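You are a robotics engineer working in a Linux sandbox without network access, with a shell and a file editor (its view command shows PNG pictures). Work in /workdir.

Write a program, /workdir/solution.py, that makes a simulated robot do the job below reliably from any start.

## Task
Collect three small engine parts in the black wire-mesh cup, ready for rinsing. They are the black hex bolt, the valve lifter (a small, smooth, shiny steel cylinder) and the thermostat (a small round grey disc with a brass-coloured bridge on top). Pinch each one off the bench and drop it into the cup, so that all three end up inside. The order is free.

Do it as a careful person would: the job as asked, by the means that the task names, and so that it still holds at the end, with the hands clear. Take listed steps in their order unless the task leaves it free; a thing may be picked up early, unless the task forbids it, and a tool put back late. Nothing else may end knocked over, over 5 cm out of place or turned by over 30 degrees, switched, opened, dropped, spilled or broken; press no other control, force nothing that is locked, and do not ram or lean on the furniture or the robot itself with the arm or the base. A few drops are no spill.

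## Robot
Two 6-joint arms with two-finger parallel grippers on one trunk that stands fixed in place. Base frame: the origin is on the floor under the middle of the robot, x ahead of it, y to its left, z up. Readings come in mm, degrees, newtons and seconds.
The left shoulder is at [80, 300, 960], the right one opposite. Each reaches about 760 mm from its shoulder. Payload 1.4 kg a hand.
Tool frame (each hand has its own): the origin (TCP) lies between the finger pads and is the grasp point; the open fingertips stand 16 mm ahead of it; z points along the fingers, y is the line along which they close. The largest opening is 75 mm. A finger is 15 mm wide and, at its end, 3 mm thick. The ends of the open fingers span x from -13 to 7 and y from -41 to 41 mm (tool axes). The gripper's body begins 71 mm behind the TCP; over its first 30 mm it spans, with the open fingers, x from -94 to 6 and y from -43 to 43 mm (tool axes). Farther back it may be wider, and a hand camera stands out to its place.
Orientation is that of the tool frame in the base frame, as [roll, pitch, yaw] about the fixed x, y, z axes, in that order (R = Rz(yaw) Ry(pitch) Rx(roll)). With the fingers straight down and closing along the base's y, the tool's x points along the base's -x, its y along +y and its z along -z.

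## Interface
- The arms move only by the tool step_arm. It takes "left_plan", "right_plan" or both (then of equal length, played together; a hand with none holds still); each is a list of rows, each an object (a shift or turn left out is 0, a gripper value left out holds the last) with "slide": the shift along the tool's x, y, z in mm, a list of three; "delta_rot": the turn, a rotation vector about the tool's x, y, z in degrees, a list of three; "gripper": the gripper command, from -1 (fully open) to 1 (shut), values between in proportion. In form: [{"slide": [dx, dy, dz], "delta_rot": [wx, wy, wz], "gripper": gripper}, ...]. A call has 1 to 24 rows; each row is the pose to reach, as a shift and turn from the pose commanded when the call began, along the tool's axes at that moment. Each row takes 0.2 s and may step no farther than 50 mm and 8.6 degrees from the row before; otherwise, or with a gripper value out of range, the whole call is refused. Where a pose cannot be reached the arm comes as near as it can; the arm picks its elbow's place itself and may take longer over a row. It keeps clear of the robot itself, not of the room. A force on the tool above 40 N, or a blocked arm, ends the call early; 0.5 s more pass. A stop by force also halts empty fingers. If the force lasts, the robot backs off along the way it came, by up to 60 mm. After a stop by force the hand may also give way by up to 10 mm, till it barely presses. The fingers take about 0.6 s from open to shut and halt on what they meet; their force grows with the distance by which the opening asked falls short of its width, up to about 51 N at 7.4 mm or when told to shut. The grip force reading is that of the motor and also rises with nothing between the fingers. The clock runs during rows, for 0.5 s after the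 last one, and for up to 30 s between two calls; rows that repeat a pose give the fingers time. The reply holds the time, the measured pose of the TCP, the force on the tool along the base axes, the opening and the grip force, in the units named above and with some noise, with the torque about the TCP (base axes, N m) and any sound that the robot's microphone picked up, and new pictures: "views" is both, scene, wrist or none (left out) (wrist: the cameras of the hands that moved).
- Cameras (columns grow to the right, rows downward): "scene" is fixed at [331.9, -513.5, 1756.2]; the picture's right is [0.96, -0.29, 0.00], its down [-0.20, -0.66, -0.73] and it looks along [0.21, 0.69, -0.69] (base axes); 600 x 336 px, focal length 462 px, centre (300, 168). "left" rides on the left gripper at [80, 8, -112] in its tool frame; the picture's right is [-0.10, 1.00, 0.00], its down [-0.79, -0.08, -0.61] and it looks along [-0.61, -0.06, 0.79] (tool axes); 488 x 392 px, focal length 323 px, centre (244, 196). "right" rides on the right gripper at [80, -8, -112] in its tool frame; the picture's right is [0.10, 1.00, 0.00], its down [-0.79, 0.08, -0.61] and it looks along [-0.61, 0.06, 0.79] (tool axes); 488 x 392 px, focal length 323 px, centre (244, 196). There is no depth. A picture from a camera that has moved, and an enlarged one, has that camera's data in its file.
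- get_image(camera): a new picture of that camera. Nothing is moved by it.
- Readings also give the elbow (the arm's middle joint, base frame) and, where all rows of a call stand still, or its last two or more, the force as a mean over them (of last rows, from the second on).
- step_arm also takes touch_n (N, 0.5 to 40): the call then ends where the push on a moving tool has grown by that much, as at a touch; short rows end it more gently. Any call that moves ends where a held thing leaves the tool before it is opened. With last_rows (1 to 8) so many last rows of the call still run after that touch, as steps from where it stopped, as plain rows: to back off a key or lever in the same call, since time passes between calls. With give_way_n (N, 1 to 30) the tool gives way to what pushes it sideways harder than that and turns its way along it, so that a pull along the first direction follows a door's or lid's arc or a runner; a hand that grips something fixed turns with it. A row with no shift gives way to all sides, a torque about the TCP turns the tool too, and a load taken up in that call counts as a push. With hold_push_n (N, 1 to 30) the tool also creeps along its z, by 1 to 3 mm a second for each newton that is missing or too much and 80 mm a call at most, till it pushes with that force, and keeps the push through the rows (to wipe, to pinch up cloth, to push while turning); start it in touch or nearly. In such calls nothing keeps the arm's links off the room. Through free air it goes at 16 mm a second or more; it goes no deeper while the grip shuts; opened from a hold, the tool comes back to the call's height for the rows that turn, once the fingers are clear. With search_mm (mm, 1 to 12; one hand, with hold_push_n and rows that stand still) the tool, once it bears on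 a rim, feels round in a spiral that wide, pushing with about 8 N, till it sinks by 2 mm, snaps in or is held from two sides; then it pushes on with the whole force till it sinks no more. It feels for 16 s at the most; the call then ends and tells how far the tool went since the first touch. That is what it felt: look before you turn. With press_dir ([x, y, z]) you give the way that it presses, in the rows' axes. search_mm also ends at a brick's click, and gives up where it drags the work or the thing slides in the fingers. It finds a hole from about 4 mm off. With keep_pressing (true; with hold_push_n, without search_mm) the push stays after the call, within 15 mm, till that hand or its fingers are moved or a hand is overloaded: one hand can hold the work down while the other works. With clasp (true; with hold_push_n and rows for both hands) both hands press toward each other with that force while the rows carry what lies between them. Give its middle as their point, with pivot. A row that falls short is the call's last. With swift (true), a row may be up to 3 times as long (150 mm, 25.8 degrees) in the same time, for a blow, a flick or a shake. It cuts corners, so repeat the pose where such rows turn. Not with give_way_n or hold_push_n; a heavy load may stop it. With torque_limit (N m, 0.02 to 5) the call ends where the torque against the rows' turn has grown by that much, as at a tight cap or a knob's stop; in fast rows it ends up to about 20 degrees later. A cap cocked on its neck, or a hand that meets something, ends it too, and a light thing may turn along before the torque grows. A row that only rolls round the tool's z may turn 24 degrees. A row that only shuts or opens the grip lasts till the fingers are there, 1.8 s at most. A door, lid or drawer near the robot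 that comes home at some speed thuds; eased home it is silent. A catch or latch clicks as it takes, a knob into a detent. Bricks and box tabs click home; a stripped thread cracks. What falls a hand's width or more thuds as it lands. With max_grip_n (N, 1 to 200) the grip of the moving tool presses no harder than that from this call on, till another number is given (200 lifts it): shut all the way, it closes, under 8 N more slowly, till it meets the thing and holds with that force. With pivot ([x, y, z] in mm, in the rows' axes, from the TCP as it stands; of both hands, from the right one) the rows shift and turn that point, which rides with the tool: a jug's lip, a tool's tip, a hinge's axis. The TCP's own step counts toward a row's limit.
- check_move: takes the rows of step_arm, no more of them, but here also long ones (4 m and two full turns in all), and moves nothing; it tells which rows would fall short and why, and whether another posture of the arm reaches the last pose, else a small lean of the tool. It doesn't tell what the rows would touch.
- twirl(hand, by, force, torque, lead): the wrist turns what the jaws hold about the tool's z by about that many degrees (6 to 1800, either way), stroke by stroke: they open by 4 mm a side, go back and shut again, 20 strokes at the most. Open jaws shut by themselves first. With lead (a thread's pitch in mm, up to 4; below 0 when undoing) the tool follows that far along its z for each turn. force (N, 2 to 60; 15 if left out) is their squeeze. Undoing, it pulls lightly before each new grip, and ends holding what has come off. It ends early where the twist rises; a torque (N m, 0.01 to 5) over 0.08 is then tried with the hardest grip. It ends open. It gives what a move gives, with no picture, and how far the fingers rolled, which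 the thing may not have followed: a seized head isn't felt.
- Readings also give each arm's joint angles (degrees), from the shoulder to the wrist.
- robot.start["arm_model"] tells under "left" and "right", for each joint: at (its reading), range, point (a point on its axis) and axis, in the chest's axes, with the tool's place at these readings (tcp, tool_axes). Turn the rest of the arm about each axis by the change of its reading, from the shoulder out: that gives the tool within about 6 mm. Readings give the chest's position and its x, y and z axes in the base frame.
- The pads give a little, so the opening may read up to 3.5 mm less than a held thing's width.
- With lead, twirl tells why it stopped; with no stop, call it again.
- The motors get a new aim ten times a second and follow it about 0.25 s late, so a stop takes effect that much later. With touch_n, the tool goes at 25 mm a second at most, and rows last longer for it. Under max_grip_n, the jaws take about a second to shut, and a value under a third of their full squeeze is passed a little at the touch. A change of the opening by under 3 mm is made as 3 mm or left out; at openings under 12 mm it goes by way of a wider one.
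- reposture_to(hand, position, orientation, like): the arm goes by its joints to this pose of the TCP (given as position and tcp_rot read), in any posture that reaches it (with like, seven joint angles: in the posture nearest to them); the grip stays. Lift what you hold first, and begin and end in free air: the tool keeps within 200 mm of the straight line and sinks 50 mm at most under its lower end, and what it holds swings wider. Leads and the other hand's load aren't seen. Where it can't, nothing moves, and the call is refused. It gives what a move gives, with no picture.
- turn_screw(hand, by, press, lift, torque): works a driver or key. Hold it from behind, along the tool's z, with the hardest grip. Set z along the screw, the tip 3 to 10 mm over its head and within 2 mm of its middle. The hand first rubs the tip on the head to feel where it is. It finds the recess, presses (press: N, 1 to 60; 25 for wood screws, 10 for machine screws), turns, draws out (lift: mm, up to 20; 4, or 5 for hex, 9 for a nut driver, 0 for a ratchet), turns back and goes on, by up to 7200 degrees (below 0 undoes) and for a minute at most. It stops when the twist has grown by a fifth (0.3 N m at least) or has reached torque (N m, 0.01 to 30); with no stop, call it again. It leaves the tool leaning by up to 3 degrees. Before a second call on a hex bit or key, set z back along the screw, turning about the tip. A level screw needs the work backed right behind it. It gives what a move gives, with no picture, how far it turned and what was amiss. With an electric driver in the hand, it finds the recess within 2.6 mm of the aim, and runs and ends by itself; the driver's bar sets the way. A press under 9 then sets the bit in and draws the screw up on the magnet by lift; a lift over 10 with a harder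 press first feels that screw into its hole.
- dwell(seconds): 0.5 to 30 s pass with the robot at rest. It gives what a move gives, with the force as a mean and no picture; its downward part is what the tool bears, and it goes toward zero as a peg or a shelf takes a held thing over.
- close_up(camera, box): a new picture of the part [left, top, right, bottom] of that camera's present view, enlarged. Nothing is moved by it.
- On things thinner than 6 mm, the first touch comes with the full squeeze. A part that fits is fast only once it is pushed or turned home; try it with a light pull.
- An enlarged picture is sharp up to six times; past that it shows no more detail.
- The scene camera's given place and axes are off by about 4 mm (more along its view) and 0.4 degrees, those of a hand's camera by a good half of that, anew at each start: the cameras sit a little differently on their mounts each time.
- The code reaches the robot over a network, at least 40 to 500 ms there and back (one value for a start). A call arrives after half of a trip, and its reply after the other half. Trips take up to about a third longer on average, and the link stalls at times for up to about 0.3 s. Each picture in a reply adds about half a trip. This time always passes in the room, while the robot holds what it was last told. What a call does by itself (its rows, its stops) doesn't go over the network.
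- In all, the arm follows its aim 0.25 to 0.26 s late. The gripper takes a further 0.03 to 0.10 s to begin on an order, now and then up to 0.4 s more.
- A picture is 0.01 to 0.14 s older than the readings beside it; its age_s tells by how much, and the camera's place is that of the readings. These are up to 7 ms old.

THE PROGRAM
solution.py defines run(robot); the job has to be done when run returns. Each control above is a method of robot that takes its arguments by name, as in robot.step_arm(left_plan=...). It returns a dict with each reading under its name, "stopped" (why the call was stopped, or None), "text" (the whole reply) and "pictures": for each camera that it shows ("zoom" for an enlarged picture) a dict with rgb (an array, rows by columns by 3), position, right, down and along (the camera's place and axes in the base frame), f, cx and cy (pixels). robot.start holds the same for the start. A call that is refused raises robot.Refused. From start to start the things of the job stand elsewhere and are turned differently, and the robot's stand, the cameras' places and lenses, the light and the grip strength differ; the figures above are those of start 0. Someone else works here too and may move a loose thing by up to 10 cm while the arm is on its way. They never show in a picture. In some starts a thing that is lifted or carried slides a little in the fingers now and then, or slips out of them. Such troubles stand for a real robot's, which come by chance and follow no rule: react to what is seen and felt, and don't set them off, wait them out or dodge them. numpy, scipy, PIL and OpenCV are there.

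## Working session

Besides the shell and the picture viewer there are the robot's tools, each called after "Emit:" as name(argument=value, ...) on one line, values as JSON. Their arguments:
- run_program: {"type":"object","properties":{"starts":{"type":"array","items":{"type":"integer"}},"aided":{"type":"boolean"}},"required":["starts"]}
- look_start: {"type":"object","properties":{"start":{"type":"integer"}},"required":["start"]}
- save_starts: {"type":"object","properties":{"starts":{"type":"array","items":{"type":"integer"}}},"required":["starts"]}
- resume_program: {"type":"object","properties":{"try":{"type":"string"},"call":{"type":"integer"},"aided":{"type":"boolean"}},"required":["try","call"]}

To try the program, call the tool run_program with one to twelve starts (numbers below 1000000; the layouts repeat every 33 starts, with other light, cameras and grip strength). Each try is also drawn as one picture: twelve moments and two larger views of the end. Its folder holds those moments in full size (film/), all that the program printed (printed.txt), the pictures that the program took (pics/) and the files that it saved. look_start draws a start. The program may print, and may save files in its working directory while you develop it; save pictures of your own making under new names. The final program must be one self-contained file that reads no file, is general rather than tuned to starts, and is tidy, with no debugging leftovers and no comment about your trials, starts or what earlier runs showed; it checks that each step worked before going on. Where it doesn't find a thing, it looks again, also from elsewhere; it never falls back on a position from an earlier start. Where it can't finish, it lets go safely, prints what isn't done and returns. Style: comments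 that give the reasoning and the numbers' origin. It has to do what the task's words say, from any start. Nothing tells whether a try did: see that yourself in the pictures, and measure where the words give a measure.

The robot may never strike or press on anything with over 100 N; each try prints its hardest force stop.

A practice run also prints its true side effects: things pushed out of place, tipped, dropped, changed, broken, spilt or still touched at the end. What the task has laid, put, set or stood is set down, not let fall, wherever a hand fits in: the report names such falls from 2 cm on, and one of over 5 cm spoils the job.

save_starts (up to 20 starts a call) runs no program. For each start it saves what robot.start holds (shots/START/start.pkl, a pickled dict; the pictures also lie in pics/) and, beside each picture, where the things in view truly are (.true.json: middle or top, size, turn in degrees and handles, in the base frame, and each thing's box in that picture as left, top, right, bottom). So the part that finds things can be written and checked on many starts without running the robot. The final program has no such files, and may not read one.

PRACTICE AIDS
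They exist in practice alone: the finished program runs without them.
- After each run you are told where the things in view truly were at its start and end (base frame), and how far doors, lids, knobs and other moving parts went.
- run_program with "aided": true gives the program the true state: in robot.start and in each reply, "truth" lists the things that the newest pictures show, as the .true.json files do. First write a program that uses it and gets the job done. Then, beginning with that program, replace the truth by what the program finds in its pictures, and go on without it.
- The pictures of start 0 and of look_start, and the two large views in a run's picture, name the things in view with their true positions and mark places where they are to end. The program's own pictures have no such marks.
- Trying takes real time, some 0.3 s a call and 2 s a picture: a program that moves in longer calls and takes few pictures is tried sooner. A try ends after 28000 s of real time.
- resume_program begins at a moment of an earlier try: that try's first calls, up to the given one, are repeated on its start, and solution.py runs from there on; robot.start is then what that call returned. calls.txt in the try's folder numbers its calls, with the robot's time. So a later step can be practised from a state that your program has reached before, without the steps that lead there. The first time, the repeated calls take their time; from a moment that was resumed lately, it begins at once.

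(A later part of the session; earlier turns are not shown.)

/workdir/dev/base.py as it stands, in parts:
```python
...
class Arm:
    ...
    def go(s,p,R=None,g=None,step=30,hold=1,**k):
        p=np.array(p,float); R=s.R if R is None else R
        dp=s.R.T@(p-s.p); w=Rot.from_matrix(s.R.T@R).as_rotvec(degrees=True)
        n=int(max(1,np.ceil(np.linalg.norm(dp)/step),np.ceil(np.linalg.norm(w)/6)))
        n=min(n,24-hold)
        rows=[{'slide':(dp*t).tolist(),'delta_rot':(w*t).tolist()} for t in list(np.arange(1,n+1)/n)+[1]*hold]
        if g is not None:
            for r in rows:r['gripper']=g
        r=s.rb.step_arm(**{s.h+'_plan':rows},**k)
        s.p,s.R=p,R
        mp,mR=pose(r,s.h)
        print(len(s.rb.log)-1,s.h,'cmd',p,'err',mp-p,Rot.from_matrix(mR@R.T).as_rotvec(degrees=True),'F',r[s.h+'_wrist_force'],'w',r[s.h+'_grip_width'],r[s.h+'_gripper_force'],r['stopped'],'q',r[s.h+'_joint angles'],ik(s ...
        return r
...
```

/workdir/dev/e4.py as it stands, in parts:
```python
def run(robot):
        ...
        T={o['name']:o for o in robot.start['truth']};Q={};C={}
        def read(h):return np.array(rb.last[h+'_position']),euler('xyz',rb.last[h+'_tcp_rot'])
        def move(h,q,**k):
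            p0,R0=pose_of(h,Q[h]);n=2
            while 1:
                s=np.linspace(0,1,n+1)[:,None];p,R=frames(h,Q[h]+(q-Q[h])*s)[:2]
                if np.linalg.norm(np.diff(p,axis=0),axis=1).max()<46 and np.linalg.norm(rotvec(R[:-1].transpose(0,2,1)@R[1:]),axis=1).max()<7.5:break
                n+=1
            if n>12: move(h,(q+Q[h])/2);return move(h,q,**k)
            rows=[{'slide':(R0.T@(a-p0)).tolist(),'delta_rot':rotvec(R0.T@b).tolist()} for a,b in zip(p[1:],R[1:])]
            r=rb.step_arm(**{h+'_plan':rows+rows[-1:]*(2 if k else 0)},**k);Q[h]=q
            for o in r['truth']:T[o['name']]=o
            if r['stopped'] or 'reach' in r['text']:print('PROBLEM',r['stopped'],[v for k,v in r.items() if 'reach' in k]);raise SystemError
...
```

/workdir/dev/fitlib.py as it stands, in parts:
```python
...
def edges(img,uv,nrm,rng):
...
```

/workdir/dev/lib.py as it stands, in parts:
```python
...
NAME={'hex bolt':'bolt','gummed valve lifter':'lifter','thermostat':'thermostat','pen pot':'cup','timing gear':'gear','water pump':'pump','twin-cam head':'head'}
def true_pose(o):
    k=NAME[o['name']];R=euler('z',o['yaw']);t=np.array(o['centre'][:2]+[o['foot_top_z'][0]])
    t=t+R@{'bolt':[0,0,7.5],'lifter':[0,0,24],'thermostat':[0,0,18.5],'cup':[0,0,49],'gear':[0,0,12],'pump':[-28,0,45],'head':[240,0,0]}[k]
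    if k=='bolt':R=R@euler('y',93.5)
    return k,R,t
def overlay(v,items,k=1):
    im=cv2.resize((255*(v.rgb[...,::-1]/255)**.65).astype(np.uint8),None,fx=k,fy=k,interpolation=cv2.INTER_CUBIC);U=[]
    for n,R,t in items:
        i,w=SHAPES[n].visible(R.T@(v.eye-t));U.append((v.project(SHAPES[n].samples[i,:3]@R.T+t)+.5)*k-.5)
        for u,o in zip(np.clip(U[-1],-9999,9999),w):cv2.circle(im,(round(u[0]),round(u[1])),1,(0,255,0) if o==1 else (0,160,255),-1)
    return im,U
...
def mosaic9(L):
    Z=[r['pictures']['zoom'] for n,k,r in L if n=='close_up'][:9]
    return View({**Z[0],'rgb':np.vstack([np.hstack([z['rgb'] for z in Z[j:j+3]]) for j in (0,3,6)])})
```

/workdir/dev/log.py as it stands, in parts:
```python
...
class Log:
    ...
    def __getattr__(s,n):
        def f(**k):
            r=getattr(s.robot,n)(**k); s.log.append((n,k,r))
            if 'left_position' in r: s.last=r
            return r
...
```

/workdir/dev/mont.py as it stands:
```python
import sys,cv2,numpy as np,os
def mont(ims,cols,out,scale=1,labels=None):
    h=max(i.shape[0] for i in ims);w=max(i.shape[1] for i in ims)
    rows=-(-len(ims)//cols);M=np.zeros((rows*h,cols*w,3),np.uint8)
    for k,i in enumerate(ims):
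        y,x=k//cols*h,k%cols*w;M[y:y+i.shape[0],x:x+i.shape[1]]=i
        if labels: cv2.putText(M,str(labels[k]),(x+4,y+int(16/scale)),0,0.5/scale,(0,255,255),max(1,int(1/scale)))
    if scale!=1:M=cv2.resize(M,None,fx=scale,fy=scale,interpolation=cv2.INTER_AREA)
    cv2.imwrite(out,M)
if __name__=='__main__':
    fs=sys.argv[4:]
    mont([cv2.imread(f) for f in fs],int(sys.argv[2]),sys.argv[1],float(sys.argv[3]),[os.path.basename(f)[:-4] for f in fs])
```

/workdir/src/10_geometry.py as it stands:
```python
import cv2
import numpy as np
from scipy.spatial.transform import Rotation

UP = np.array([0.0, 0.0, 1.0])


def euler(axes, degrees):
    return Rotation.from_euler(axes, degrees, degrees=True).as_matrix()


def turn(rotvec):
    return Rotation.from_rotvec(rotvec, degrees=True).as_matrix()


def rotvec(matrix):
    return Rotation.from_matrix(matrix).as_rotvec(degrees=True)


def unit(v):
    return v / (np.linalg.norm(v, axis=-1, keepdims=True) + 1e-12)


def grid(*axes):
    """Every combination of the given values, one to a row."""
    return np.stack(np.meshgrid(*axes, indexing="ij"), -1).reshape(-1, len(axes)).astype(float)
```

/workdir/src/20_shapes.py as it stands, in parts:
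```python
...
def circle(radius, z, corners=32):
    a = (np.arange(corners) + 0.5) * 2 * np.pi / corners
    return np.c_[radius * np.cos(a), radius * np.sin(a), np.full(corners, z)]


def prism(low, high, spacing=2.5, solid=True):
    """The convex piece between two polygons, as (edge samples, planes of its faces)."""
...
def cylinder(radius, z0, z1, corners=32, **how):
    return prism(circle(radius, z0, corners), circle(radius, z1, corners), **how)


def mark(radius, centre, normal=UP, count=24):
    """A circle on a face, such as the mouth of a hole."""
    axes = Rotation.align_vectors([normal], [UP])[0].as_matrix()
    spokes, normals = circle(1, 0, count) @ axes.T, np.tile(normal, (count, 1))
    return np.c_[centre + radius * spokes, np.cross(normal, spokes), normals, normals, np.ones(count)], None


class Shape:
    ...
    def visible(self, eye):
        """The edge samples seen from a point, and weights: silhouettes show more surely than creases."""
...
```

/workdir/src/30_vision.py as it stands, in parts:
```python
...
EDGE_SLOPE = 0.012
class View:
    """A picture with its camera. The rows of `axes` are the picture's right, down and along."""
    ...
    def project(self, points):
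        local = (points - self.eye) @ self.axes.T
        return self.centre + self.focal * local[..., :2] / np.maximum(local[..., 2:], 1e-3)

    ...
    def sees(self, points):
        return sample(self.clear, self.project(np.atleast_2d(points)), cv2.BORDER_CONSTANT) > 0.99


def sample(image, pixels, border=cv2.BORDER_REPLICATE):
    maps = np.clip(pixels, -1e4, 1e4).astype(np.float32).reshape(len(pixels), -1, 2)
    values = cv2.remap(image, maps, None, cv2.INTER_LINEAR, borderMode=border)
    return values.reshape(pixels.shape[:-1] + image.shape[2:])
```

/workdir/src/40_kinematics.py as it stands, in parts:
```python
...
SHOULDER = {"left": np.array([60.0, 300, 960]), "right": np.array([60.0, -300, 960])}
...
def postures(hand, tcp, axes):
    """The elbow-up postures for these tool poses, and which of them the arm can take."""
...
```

View /workdir/dev/a.png

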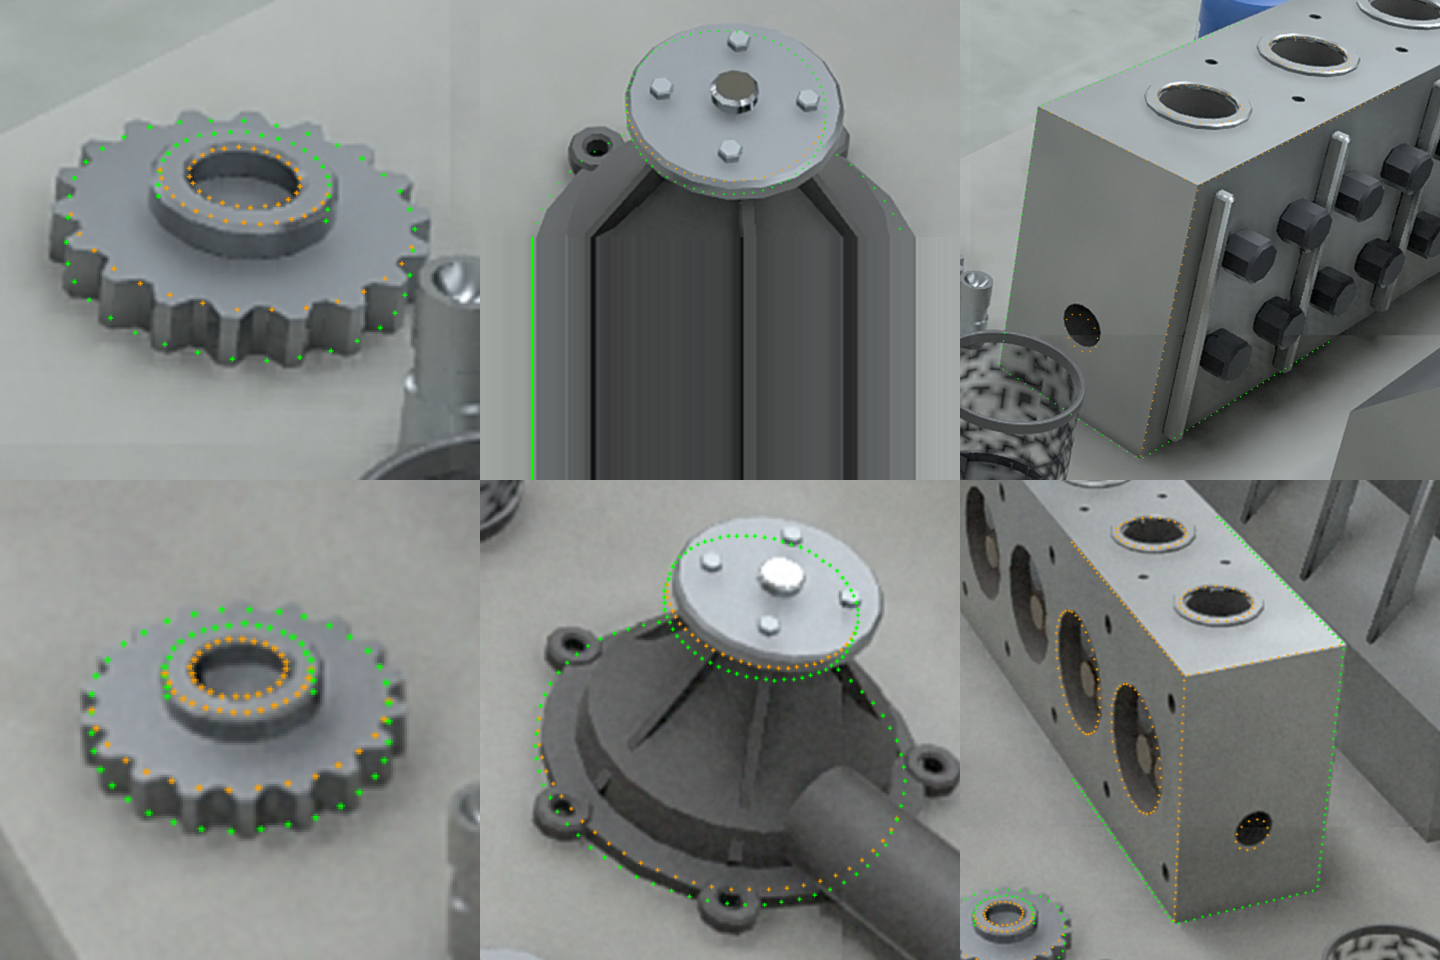

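```bash
cd /workdir; cat > src/25_kinds.py <<'E'
def bridge_bar(side):
    """Half of the thermostat's bridge: a 5 x 3 mm bar that rises 14.4 mm over 20.4 mm."""
    foot = np.array([[-0.8, -2.5, -1.2], [-0.8, 2.5, -1.2], [0.8, 2.5, 1.2], [0.8, -2.5, 1.2]])
    return prism((foot + [20.4, 0, 1.8]) * [side, 1, 1], foot * [0, 1, 1.47] + [0, 0, 16.2])


def pump_shape():
    spout = [circle(19, x, 16) @ euler("y", 90).T - 15 * UP for x in (62, 135)]
    return Shape(cylinder(70, -45, -37, spacing=7), cylinder(36, 35, 41, spacing=3), prism(*spout, spacing=5))


def head_shape():
    """One end of the cylinder head: x runs out of its end face, -y out of its chambers."""
    foot = np.array([[60.0, -55, -95], [60, 55, -95], [-420, 55, -95], [-420, -55, -95]])
    samples, planes = prism(foot, foot + 190 * UP, spacing=8)
    return Shape((samples[samples[:, 0] > -70], planes), mark(14, [60, 0, -33], [1, 0, 0], 12),
                 mark(21, [-15, 0, 97]), mark(44, [-15, -55, 0], [0, -1, 0], 70))


# `rests` are the ways a thing lies, the usual one first, as (tilt about its x
# and y, height of its origin over the bench, headings to try). `pixel` is the
# mm to a pixel at which it is sought; the headings are spaced so that none
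# leaves the outline more than two such pixels out. `blocks` is the room it
# takes up: (offset along its heading, half length, half width, rounding, top
# over its origin). All sizes are measured on the things, in mm.
Kind = namedtuple("Kind", "shape rests pixel blocks")
KINDS = {
    "lifter": Kind(Shape(cylinder(10.5, -24, -4.5), cylinder(9.3, -4.5, 6.5), cylinder(10.5, 6.5, 24),
                         mark(7.8, 24 * UP)),
                   [((0, 0), 24, [0]), ((0, 90), 10.5, range(0, 360, 10))], 0.9, None),
    "bolt": Kind(Shape(cylinder(10.6, -34, -26.4, 6), cylinder(5.7, -27, 34, 16)),
                 [((0, 93.5), 7.5, range(0, 360, 10)), ((0, 0), 34, [0, 20, 40])], 1.5, None),
    "thermostat": Kind(Shape(cylinder(13, -18.5, -1), cylinder(26.2, -1.5, 1.5), bridge_bar(1), bridge_bar(-1)),
                       [((0, 0), 18.5, range(0, 180, 15))], 1.3, None),
    "cup": Kind(Shape(cylinder(40.4, -49, -41, 48, solid=False, spacing=5),
                      cylinder(40.7, 42, 48.7, 48, solid=False, spacing=5)),
                [((0, 0), 49, [0])], 1.5, [(0, 0, 0, 41, 49)]),
    "gear": Kind(Shape(cylinder(41, -12, 2, spacing=8), cylinder(22, 1, 12, spacing=4), mark(13, 12 * UP)),
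                 [((0, 0), 12, [0])], 1.8, [(0, 0, 0, 44, 2), (0, 0, 0, 22, 12)]),
    "pump": Kind(pump_shape(), [((0, 0), 45, range(0, 360, 8))], 3.0,
                 [(0, 0, 0, 80, -35), (0, 0, 0, 60, -5), (0, 0, 0, 40, 48), (90, 45, 20, 0, 5)]),
    "head": Kind(head_shape(), [((0, 0), 95, range(0, 360, 8))], 3.5, [(-180, 240, 55, 0, 97)]),
}


class Thing:
    """A thing of one of the kinds, at a pose in the base frame."""

    def __init__(self, name, place, axes, score=0.0):
        self.name, self.place, self.axes, self.score = name, np.array(place, float), axes, score
        self.shape = KINDS[name].shape

    def moved(self, rotation, shift):
        return Thing(self.name, rotation @ self.place + shift, rotation @ self.axes, self.score)

    def outline(self, eye):
        """Points, directions and weights of the edges seen from a point."""
        index, weights = self.shape.visible((eye - self.place) @ self.axes)
        s = self.shape.samples[index]
        return s[:, :3] @ self.axes.T + self.place, s[:, 3:6] @ self.axes.T, weights


E
sed -i '1i from collections import namedtuple\n' src/10_geometry.py
cat >> src/30_vision.py <<'E'
def edge_field(log):
    """Each pixel's edge as (cos, sin) of twice its angle, so that clutter sums to nothing."""
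    smooth = cv2.GaussianBlur(log, (0, 0), 0.9)
    gx, gy = (cv2.Sobel(smooth, cv2.CV_32F, dx, 1 - dx, scale=1 / 8) for dx in (1, 0))
    xx, yy, xy = ((a * b) @ np.full(3, 1 / 3, np.float32) for a, b in ((gx, gx), (gy, gy), (gx, gy)))
    return np.dstack([xx - yy, 2 * xy]) / (xx + yy + np.float32(EDGE_SLOPE ** 2))[..., None]


def doubled(normals):
    return np.c_[normals[:, 0] ** 2 - normals[:, 1] ** 2, 2 * normals[:, 0] * normals[:, 1]]


def drawn(project, points, directions):
    """Where edge samples fall in a picture, and their normals there."""
    pixels = project(points)
    return pixels, unit(project(points + 0.1 * directions) - pixels)[:, ::-1] * [1, -1]


def search(view, name, rest, level, wanted, keep=5):
    """The best matches for a thing lying on a level, at places where wanted(place, slack) holds.

    The picture is cut into cells of 6 degrees, each redrawn as if looked at
    squarely. All cells at one slope then share their templates, and scale
    varies by only a few per cent within a cell.
    """
    kind, (tilt, height, headings), cell = KINDS[name], rest, 6.0
    radius = int(1.15 * np.linalg.norm(kind.shape.samples[:, :3], axis=1).max() / kind.pixel) + 2
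    matches = []
    for slope in np.arange(9, 90, cell):
        distance = (view.eye[2] - level - height) / np.sin(np.radians(slope))
        if distance < 90:
            continue
        focal = distance / kind.pixel
        half = int(focal * np.radians(cell) * 0.55) + 2
        side = 2 * (half + radius) + 1
        ahead = (euler("y", slope) @ [[0, 0, 1], [-1, 0, 0], [0, -1, 0]]).T
        to_ray = np.array([[1, 0, -half - radius], [0, 1, -half - radius], [0, 0, focal]]) / focal
        to_pixel = np.array([[view.focal, 0, view.centre[0]], [0, view.focal, view.centre[1]], [0, 0, 1]])
        templates = None
        count = int(360 / cell * np.cos(np.radians(slope - cell / 2))) + 1
        for swing in euler("z", np.arange(count)[:, None] * 360 / count):
            axes = ahead @ swing.T
            probes = view.eye + (grid([-half, 0, half], [-half, 0, half], [focal]) * kind.pixel) @ axes
            if not (wanted(probes[4], 1.3 * half * kind.pixel / np.sin(np.radians(slope)))
                    and view.sees(probes).any()):
                continue
            if templates is None:
                poses = [euler("xyz", [*tilt, heading]) for heading in headings]
                templates = [template(Thing(name, distance * UP, ahead @ pose), focal, radius) for pose in poses]
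                source = cv2.GaussianBlur(view.log, (0, 0), 0.01 + 0.4 * max(view.focal / focal - 1, 0))
            patch, clear = (cv2.warpPerspective(image, to_pixel @ view.axes @ axes.T @ to_ray, (side, side),
                                                flags=cv2.INTER_LINEAR | cv2.WARP_INVERSE_MAP, borderMode=border)
                            for image, border in ((source, cv2.BORDER_REPLICATE), (view.clear, cv2.BORDER_CONSTANT)))
            field = edge_field(patch) * clear[..., None]
            peaks = [cv2.minMaxLoc(cv2.matchTemplate(field, t, cv2.TM_CCORR)) for t in templates]
            best = int(np.argmax([peak[1] for peak in peaks]))
            _, score, _, (u, v) = peaks[best]
            ray = axes.T @ to_ray @ [u + radius, v + radius, 1]
            place = view.eye + ray * (level + height - view.eye[2]) / ray[2]
            if wanted(place, 0):
                matches.append(Thing(name, place, swing @ poses[best], score))
    return distinct(matches)[:keep]


def template(thing, focal, radius):
    """The edge field of a thing that is given in a camera's own frame, on its axis."""
    points, directions, weights = thing.outline(np.zeros(3))
    pixels, normals = drawn(lambda p: focal * p[:, :2] / p[:, 2:], points, directions)
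    u, v = np.clip(np.rint(pixels).astype(int) + radius, 0, 2 * radius).T
    field = np.zeros((2 * radius + 1, 2 * radius + 1, 2), np.float32)
    np.add.at(field, (v, u), doubled(normals) * weights[:, None] / weights.sum())
    return field


def distinct(things):
    """Best first, without those that are only a poorer match of the same thing."""
    kept = []
    for thing in sorted(things, key=lambda t: -t.score):
        if all(np.linalg.norm(thing.place - other.place) > 8 for other in kept):
            kept.append(thing)
    return kept


def nearest_edges(smooth, pixels, normals, span):
    """How far along each normal the likeliest edge lies, within span pixels, and its strength."""
    steps = np.arange(-round(2 * span) - 2, round(2 * span) + 3) / 2
    lines = pixels[:, None] + normals[:, None] * steps[:, None]
    profile = sum(sample(smooth, lines + k * normals[:, None, ::-1] * [1, -1]) for k in (-1.5, 0, 1.5)) / 3
    slope = np.sqrt(((profile[:, 2:] - profile[:, :-2]) ** 2).mean(2))
    before, at, after, steps = slope[:, :-2], slope[:, 1:-1], slope[:, 2:], steps[2:-2]
    # Beside a strong edge, the ripples of its shadow are not to win by being nearer.
    floor = np.maximum(1.5 * EDGE_SLOPE, 0.4 * at.max(1, keepdims=True))
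    strength = at ** 2 / (at ** 2 + floor ** 2) * ((at >= before) & (at > after))
    best = np.arange(len(pixels)), np.argmax(strength * np.exp(-(steps / span) ** 2), 1)
    vertex = 0.25 * (before - after)[best] / ((before - 2 * at + after)[best] - 1e-9)
    return steps[best[1]] + np.clip(vertex, -0.5, 0.5), strength[best]


def align(view, things, pivot, doubt, spans=(4, 4, 3, 2, 2, 1.5)):
    """The rigid motion (rotation, shift) that lays the things' outlines on the picture's edges.

    `doubt` holds how large it may be expected to be: three shifts in mm and
    three turns about the pivot in degrees.
    """
    smooth = cv2.GaussianBlur(view.log, (0, 0), 0.7)
    prior, x = 1 / np.array(doubt, float) ** 2, np.zeros(6)

    def motion(x):
        rotation = turn(x[3:])
        return rotation, pivot + x[:3] - rotation @ pivot

    for span in spans:
        outlines = [thing.moved(*motion(x)).outline(view.eye) for thing in things]
        points, directions, weights = (np.concatenate(part) for part in zip(*outlines))
        pixels, normals = drawn(view.project, points, directions)
        offsets, strength = nearest_edges(smooth, pixels, normals, span)
        weights = weights * strength * view.sees(points)
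        nudges = [*np.eye(3), *(np.radians(np.cross(axis, points - pivot - x[:3])) for axis in np.eye(3))]
        slopes = np.stack([((view.project(points + 0.01 * n) - pixels) * normals).sum(1) / 0.01 for n in nudges], 1)
        step = np.zeros(6)
        for scale in (span, span / 2, span / 3, span / 3):
            w = weights / (1 + ((offsets - slopes @ step) / scale) ** 2)
            step = np.linalg.solve(slopes.T @ (slopes * w[:, None]) + np.diag(prior),
                                   slopes.T @ (w * offsets) - prior * x)
        x += step
    return motion(x)


def support(view, thing):
    """The share of a thing's outline that the picture shows, with the edge in place and in line.

    What lies outside the picture or behind the hand is left out, up to 40 %.
    """
    points, directions, weights = thing.outline(view.eye)
    pixels, normals = drawn(view.project, points, directions)
    offsets, strength = nearest_edges(cv2.GaussianBlur(view.log, (0, 0), 0.7), pixels, normals, 3)
    in_line = (sample(edge_field(view.log), pixels) * doubled(normals)).sum(1)
    # The shapes leave out chamfers and the thread, about 0.5 mm.
    slack = np.hypot(0.8, 0.4 * KINDS[thing.name].pixel * view.focal / np.linalg.norm(thing.place - view.eye))
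    shown = weights * view.sees(points)
    found = (abs(offsets) < slack) & (strength > 0.1) & (in_line > 0.25)
    return (shown * found).sum() / max(shown.sum(), 0.6 * weights.sum())


E
sed -i "s/'pump':\[-28,0,45\],'head':\[240,0,0\]/'pump':[-29,3,45],'head':[180,-10,95]/; s/SHAPES\[n\]/KINDS[n].shape/g" dev/lib.py
cat > dev/t6.py <<'E'
exec(open('dev/lib.py').read())
def reach(p,s):return p[0]>200-s and min(np.hypot(*(p-S)[:2]) for S in SHOULDER.values())<860+s
for d in sorted(glob.glob('runs/006_*')):
    L=pickle.load(open(d+'/log.pkl','rb'));T=L[-1][1];v=mosaic9(L);print(d)
    for o in T.values():
        if o['name'] not in NAME:continue
        n,R,t=true_pose(o);t0=time.time()
        C=search(v,n,KINDS[n].rests[0],900,reach,4);s=''
        for c in C:
            c=c.moved(*align(v,[c],c.place,[15,15,8,.5,.5,8]));e=np.linalg.norm(c.place-t)
            s+=' %s%.2f/%.2f'%('*' if e<30 else ' ',c.score,support(v,c))
        print('  ',n.ljust(10),'%.1fs'%(time.time()-t0),s)
E
python3 dev/t6.py | paste - - - - | tr -s ' \t'
```

```text
runs/006_start1	 bolt 5.1s *0.68/0.86 0.66/0.36 0.62/0.30 0.56/0.51	 cup 0.8s *0.70/0.65 0.46/0.20 0.34/0.30 0.33/0.32	 lifter 0.9s *0.57/0.73 0.38/0.33 0.35/0.40 *0.35/0.34
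 thermostat 2.2s *0.73/0.80 0.49/0.29 0.43/0.28 0.42/0.31	 gear 0.7s 0.52/0.39 0.50/0.46 0.45/0.44 0.44/0.20	 pump 6.8s *0.71/0.57 0.47/0.58 *0.42/0.28 0.42/0.34	 head 5.5s 0.57/0.32 0.57/0.26 0.56/0.51 0.56/0.39
runs/006_start14	 bolt 5.2s *0.80/0.80 0.57/0.35 0.52/0.38 0.51/0.59	 cup 0.9s *0.62/0.57 0.47/0.28 0.43/0.31 0.42/0.28	 lifter 0.9s *0.64/0.74 0.33/0.27 0.32/0.31 0.29/0.35
 thermostat 2.3s *0.69/0.73 0.59/0.33 0.50/0.30 0.48/0.33	 gear 0.7s 0.59/0.35 *0.45/0.42 0.44/0.25 0.41/0.34	 pump 6.7s *0.51/0.54 0.44/0.22 0.44/0.25 0.43/0.31	 head 5.4s 0.78/0.24 *0.69/0.97 0.69/0.62 0.69/0.30
runs/006_start17	 bolt 5.6s *0.68/0.87 0.61/0.42 0.57/0.47 0.51/0.41	 cup 0.8s *0.74/0.78 0.43/0.35 0.40/0.18 0.38/0.34	 lifter 1.0s *0.64/0.58 0.45/0.41 0.41/0.28 0.40/0.33
 thermostat 2.9s *0.82/0.90 0.68/0.59 0.59/0.27 0.48/0.49	 pump 6.3s *0.63/0.44 *0.54/0.54 0.49/0.43 0.42/0.34	 gear 0.6s 0.63/0.42 *0.60/0.33 0.50/0.44 0.47/0.19	 head 4.9s *0.80/0.81 0.64/0.43 0.63/0.67 0.62/0.56
runs/006_start18	 bolt 5.2s *0.71/0.93 0.60/0.41 0.60/0.34 0.60/0.28	 cup 0.8s *0.67/0.60 0.45/0.17 0.44/0.31 0.42/0.24	 lifter 1.0s *0.50/0.67 0.38/0.32 0.36/0.20 0.32/0.32
 thermostat 2.7s *0.75/0.75 0.57/0.44 0.56/0.42 0.46/0.29	 gear 0.7s 0.65/0.43 *0.64/0.49 0.59/0.54 0.56/0.35	 head 5.2s *0.77/0.91 0.71/0.96 0.67/0.30 0.66/0.65	 pump 6.3s 0.49/0.41 0.44/0.39 0.43/0.27 0.37/0.37
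runs/006_start20	 bolt 5.1s *0.71/0.91 0.53/0.39 0.49/0.49 0.48/0.59	 cup 0.8s *0.77/0.83 0.43/0.28 0.42/0.31 0.31/0.23	 lifter 0.8s 0.49/0.37 *0.48/0.54 0.38/0.34 0.37/0.20
 thermostat 2.1s *0.75/0.80 0.65/0.53 0.56/0.35 0.48/0.35	 gear 0.6s *0.61/0.42 0.57/0.28 0.54/0.40 0.53/0.45	 pump 6.8s *0.49/0.73 0.45/0.44 0.43/0.26 0.38/0.23	 head 5.8s 0.63/0.57 0.63/0.57 0.59/0.53 0.58/0.58
runs/006_start27	 bolt 7.4s *0.68/0.86 0.59/0.34 0.56/0.56 0.53/0.49	 cup 1.0s *0.72/0.80 0.61/0.44 0.43/0.23 0.39/0.28	 lifter 1.1s *0.63/0.53 0.50/0.47 0.40/0.28 0.39/0.36
 thermostat 3.1s *0.83/0.91 0.70/0.55 0.70/0.57 0.65/0.49	 gear 0.7s 0.68/0.43 0.57/0.24 *0.55/0.40 0.51/0.31	 head 7.3s *0.85/0.96 0.82/0.97 0.69/0.22 0.67/0.59	 pump 9.5s *0.63/0.52 0.49/0.29 0.45/0.32 0.44/0.36
runs/006_start31	 bolt 6.3s 0.70/0.39 0.69/0.53 0.66/0.37 *0.62/0.74	 cup 0.9s *0.78/0.80 0.43/0.23 0.40/0.24 0.37/0.40	 lifter 1.1s 0.44/0.40 0.43/0.34 0.41/0.21 0.38/0.33
 thermostat 2.8s *0.70/0.74 0.66/0.46 0.55/0.40 0.49/0.40	 gear 0.7s 0.58/0.33 0.56/0.52 *0.54/0.45 0.47/0.23	 pump 7.3s 0.51/0.41 0.45/0.34 0.42/0.18 0.41/0.37	 head 5.8s *0.72/0.78 0.57/0.62 0.49/0.18 0.47/0.30
runs/006_start4	 bolt 6.2s *0.75/0.89 0.68/0.40 0.63/0.52 0.61/0.63	 cup 0.9s *0.73/0.80 0.58/0.29 0.54/0.41 0.47/0.40	 lifter 1.1s *0.60/0.67 0.50/0.39 0.45/0.27 0.42/0.22
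 thermostat 2.7s *0.84/0.85 0.61/0.53 0.50/0.32 0.48/0.47	 gear 0.7s 0.62/0.51 0.58/0.54 *0.58/0.44 0.49/0.42	 head 7.1s *0.80/0.94 0.74/0.62 0.68/0.67 0.64/0.67	 pump 8.4s *0.59/0.59 0.44/0.29 0.43/0.32 0.43/0.30
```

```bash
cd /workdir; cat > dev/t7.py <<'E'
exec(open('dev/lib.py').read())
def mask(v,h,r):
    p=np.array(r[h+'_position']);R=euler('xyz',r[h+'_tcp_rot']);w=r[h+'_grip_width']/2
    for s in (-1,1):
        P=np.array([[x,s*(w+y),z] for z,back,th in ((18,-7,3),(-58,-94,32),(-80,-94,32)) for x in (8,back) for y in (-2,th+2)])
        cv2.fillConvexPoly(v.clear,cv2.convexHull(v.project(P@R.T+p).astype(np.int32)),0)
    cv2.fillConvexPoly(v.clear,cv2.convexHull(v.project(grid([-94,8],[-45,45],[-60,-80])@R.T+p).astype(np.int32)),0)
def register(v,things,pivot):
    P,D,W=(np.concatenate(x) for x in zip(*[t.outline(v.eye) for t in things]))
    uv,n=drawn(v.project,P,D);k=(abs(uv-v.centre)<v.centre+20).all(1);P,D,W=P[k][::2],D[k][::2],W[k][::2]
    F=edge_field(cv2.pyrDown(v.log))*cv2.pyrDown(v.clear)[...,None];best=(-9,)
    G=grid(np.arange(-8,8,.4),np.arange(-8,8,.4),[0])
    for roll in np.arange(-7,7.1,1):
        Rs=turn((G+[0,0,roll])@v.axes);U=v.project((P-v.eye)@Rs.transpose(0,2,1)+v.eye)
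        R0=turn(roll*v.axes[2]);n=drawn(v.project,(P-v.eye)@R0.T+v.eye,D@R0.T)[1]
        S=(sample(F,U/2,cv2.BORDER_CONSTANT)*doubled(n)).sum(2)@W/W.sum()
        if S.max()>best[0]:best=(S.max(),Rs[S.argmax()])
    R1=best[1];t1=v.eye-R1@v.eye
    R2,t2=align(v,[t.moved(R1,t1) for t in things],pivot,[15]*3+[3]*3,(8,8,6,6,4,4,3,2,2,1.5,1.5))
    return R2@R1,R2@t1+t2,best[0]
out=[];ims=[]
for d in sorted(glob.glob('runs/006_*')):
    L=pickle.load(open(d+'/log.pkl','rb'));T=L[-1][1]
    things=[Thing(n,t,R) for n,R,t in (true_pose(o) for o in T.values() if o['name'] in NAME) if n not in('pump',)]
    for n,k,r in L:
        if n=='step_arm' and r['pictures']:
            h=list(r['pictures'])[0];v=View(r['pictures'][h]);mask(v,h,r);p=np.array(r[h+'_position']);Rt=euler('xyz',r[h+'_tcp_rot'])
            R,t,s=register(v,things,p);su=[support(v,x.moved(R,t)) for x in things]
            q=postures(h,p,Rt)[0][0];A=euler('z',q[0]);dp=R.T@(p-t)-p;dw=rotvec(R.T);ok=sum(x>.55 for x in su)
            out.append((d[14:],h,q,dp,dw,ok))
            if d[14:] in('4','31') and ok>=3:print(d[14:],h[0],q.round(),'dp',dp@A,'dw arm',dw@A,'tool',dw@Rt,ok)
            if d[14:]=='31':ims.append(overlay(v,[(x.name,R@x.axes,R@x.place+t) for x in things])[0])
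pickle.dump(out,open('dev/err.pkl','wb'));mont(ims[:12],4,'dev/a.png',.75)
E
python3 dev/t7.py
```

```text
31 l [ 0.  4. 69. 79. -0. -0.] dp [ 1.5  0.5 -1.4] dw arm [0.3 1.8 3. ] tool [-1.7  1.7 -2.5] 3
31 l [ -1.  28.  66.  63. -38.  18.] dp [-0.1 -0.3 -3.9] dw arm [1.3 3.7 2.8] tool [-1.7  2.3 -3.9] 4
31 l [ 12.  -3.  76.  81. -29.  72.] dp [-1.1 -0.7 -4.4] dw arm [0.6 3.3 2.6] tool [ 1.2  2.1 -3.5] 5
31 l [-60.  19.  64.  73.  38. -58.] dp [-0.8  3.5 -4.6] dw arm [2.1 0.3 2.3] tool [-2.4 -1.9 -0.8] 4
31 l [-45.  22.  82.  32.  44. -70.] dp [ 2.3 -0.3 -2.9] dw arm [0.7 0.2 2.6] tool [-1.8 -1.8 -0.8] 4
31 l [-46.  15.  76.  63.  23. -30.] dp [-1.1  4.  -5.5] dw arm [1.7 0.7 2.9] tool [-3.1 -0.3 -1.4] 5
31 l [-13.  21.  55.  79. -13.   1.] dp [-0.2 -0.6 -3.6] dw arm [1.3 2.2 3.3] tool [-2.6  1.6 -2.9] 4
31 l [ 18.   4.  86.  62. -44. -82.] dp [ 4.5 -2.4 -7.2] dw arm [0.8 3.9 2.6] tool [-1.8 -1.7 -4. ] 3
31 r [ 59.  23.  58.  55. -43. -34.] dp [ 1.2 -5.2 -6.2] dw arm [1.2 1.7 0.1] tool [-1.7  1.  -0.6] 3
31 r [ 41.  31.  71.  21. -14. -28.] dp [  4.3  -3.4 -10.8] dw arm [1.2 2.2 0.3] tool [-1.9  1.6  0.3] 3
31 r [ 62.  33.  49.  77. -40.  71.] dp [-1.1 -9.4 -9.4] dw arm [ 0.3  1.  -0.7] tool [ 1.2  0.4 -0.1] 4
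31 r [ 65.  22.  67.  79. -41.  77.] dp [-1.3 -9.8 -7.2] dw arm [ 0.5  1.1 -1. ] tool [1.4 0.6 0.1] 3
31 r [ 32.  33.  45.  53.   2. -38.] dp [ 2.6 -1.1 -9.4] dw arm [ 1.3  2.6 -0.1] tool [-2.1  1.5  1.1] 4
4 l [ 0.  4. 69. 79.  0. -0.] dp [-2.4  2.  -3.9] dw arm [1.9 4.6 2.2] tool [-2.7  4.6 -1.1] 3
4 l [-49.  39.  31.  72.  27. -47.] dp [ -5.1   7.5 -10.9] dw arm [1.9 4.2 2.2] tool [-4.9  0.7  1.4] 3
4 l [-4.  7. 75. 61. -9. -1.] dp [-1.6  1.1 -9.6] dw arm [1.6 4.9 2.6] tool [-2.9  4.6 -1.8] 4
4 l [-50.   0.  70.  81.  31. -58.] dp [-3.1 11.1 -5.7] dw arm [2.3 3.5 2.2] tool [-4.6 -0.8  1.2] 5
4 l [-47.  -3.  84.  64.  28. -23.] dp [-4.3  9.1 -6.5] dw arm [2.  3.6 2.2] tool [-4.   2.1  1.1] 5
4 l [  9.  20.  57.  77. -31.  12.] dp [-1.8 -2.3 -8.8] dw arm [2.4 5.3 2.2] tool [-2.2  4.6 -3.4] 4
4 l [ -2.  45.  36.  73. -36.   6.] dp [ -6.4   1.8 -11.3] dw arm [2.6 5.4 2.2] tool [-2.8  4.2 -3.8] 4
4 r [ 60.  15.  58.  82. -32.  81.] dp [-0.5  5.1  0.8] dw arm [ 0.2  0.4 -0.3] tool [0.5 0.1 0.1] 5
4 r [12. -0. 88. 47.  1.  1.] dp [-5.8  2.7  0.3] dw arm [ 0.9  0.7 -0.2] tool [-0.4  0.7  0.8] 3
4 r [ 5. 27. 55. 68. 40.  1.] dp [-5.9  0.5  2.9] dw arm [ 0.5  0.9 -0.4] tool [-0.3  0.3  1. ] 6
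4 r [ 18.  26.  85.  19.  30. -29.] dp [-6.5 -4.  -2. ] dw arm [ 0.4  1.4 -0.2] tool [-0.6  0.8  1. ] 3
4 r [20.  6. 77. 51. 17. 30.] dp [-4.6  0.9  1.2] dw arm [ 0.5  0.7 -0.4] tool [0.2 0.5 0.8] 4
4 r [ 30.   0.  86.  46.  -4. -18.] dp [-7.5  2.8  0.3] dw arm [ 0.4  0.8 -0.4] tool [-0.3  0.8  0.5] 5
4 r [36.  6. 84. 48. -2. 32.] dp [-4.4  2.3 -0. ] dw arm [ 0.4  0.5 -0.3] tool [0.3 0.5 0.5] 5
```

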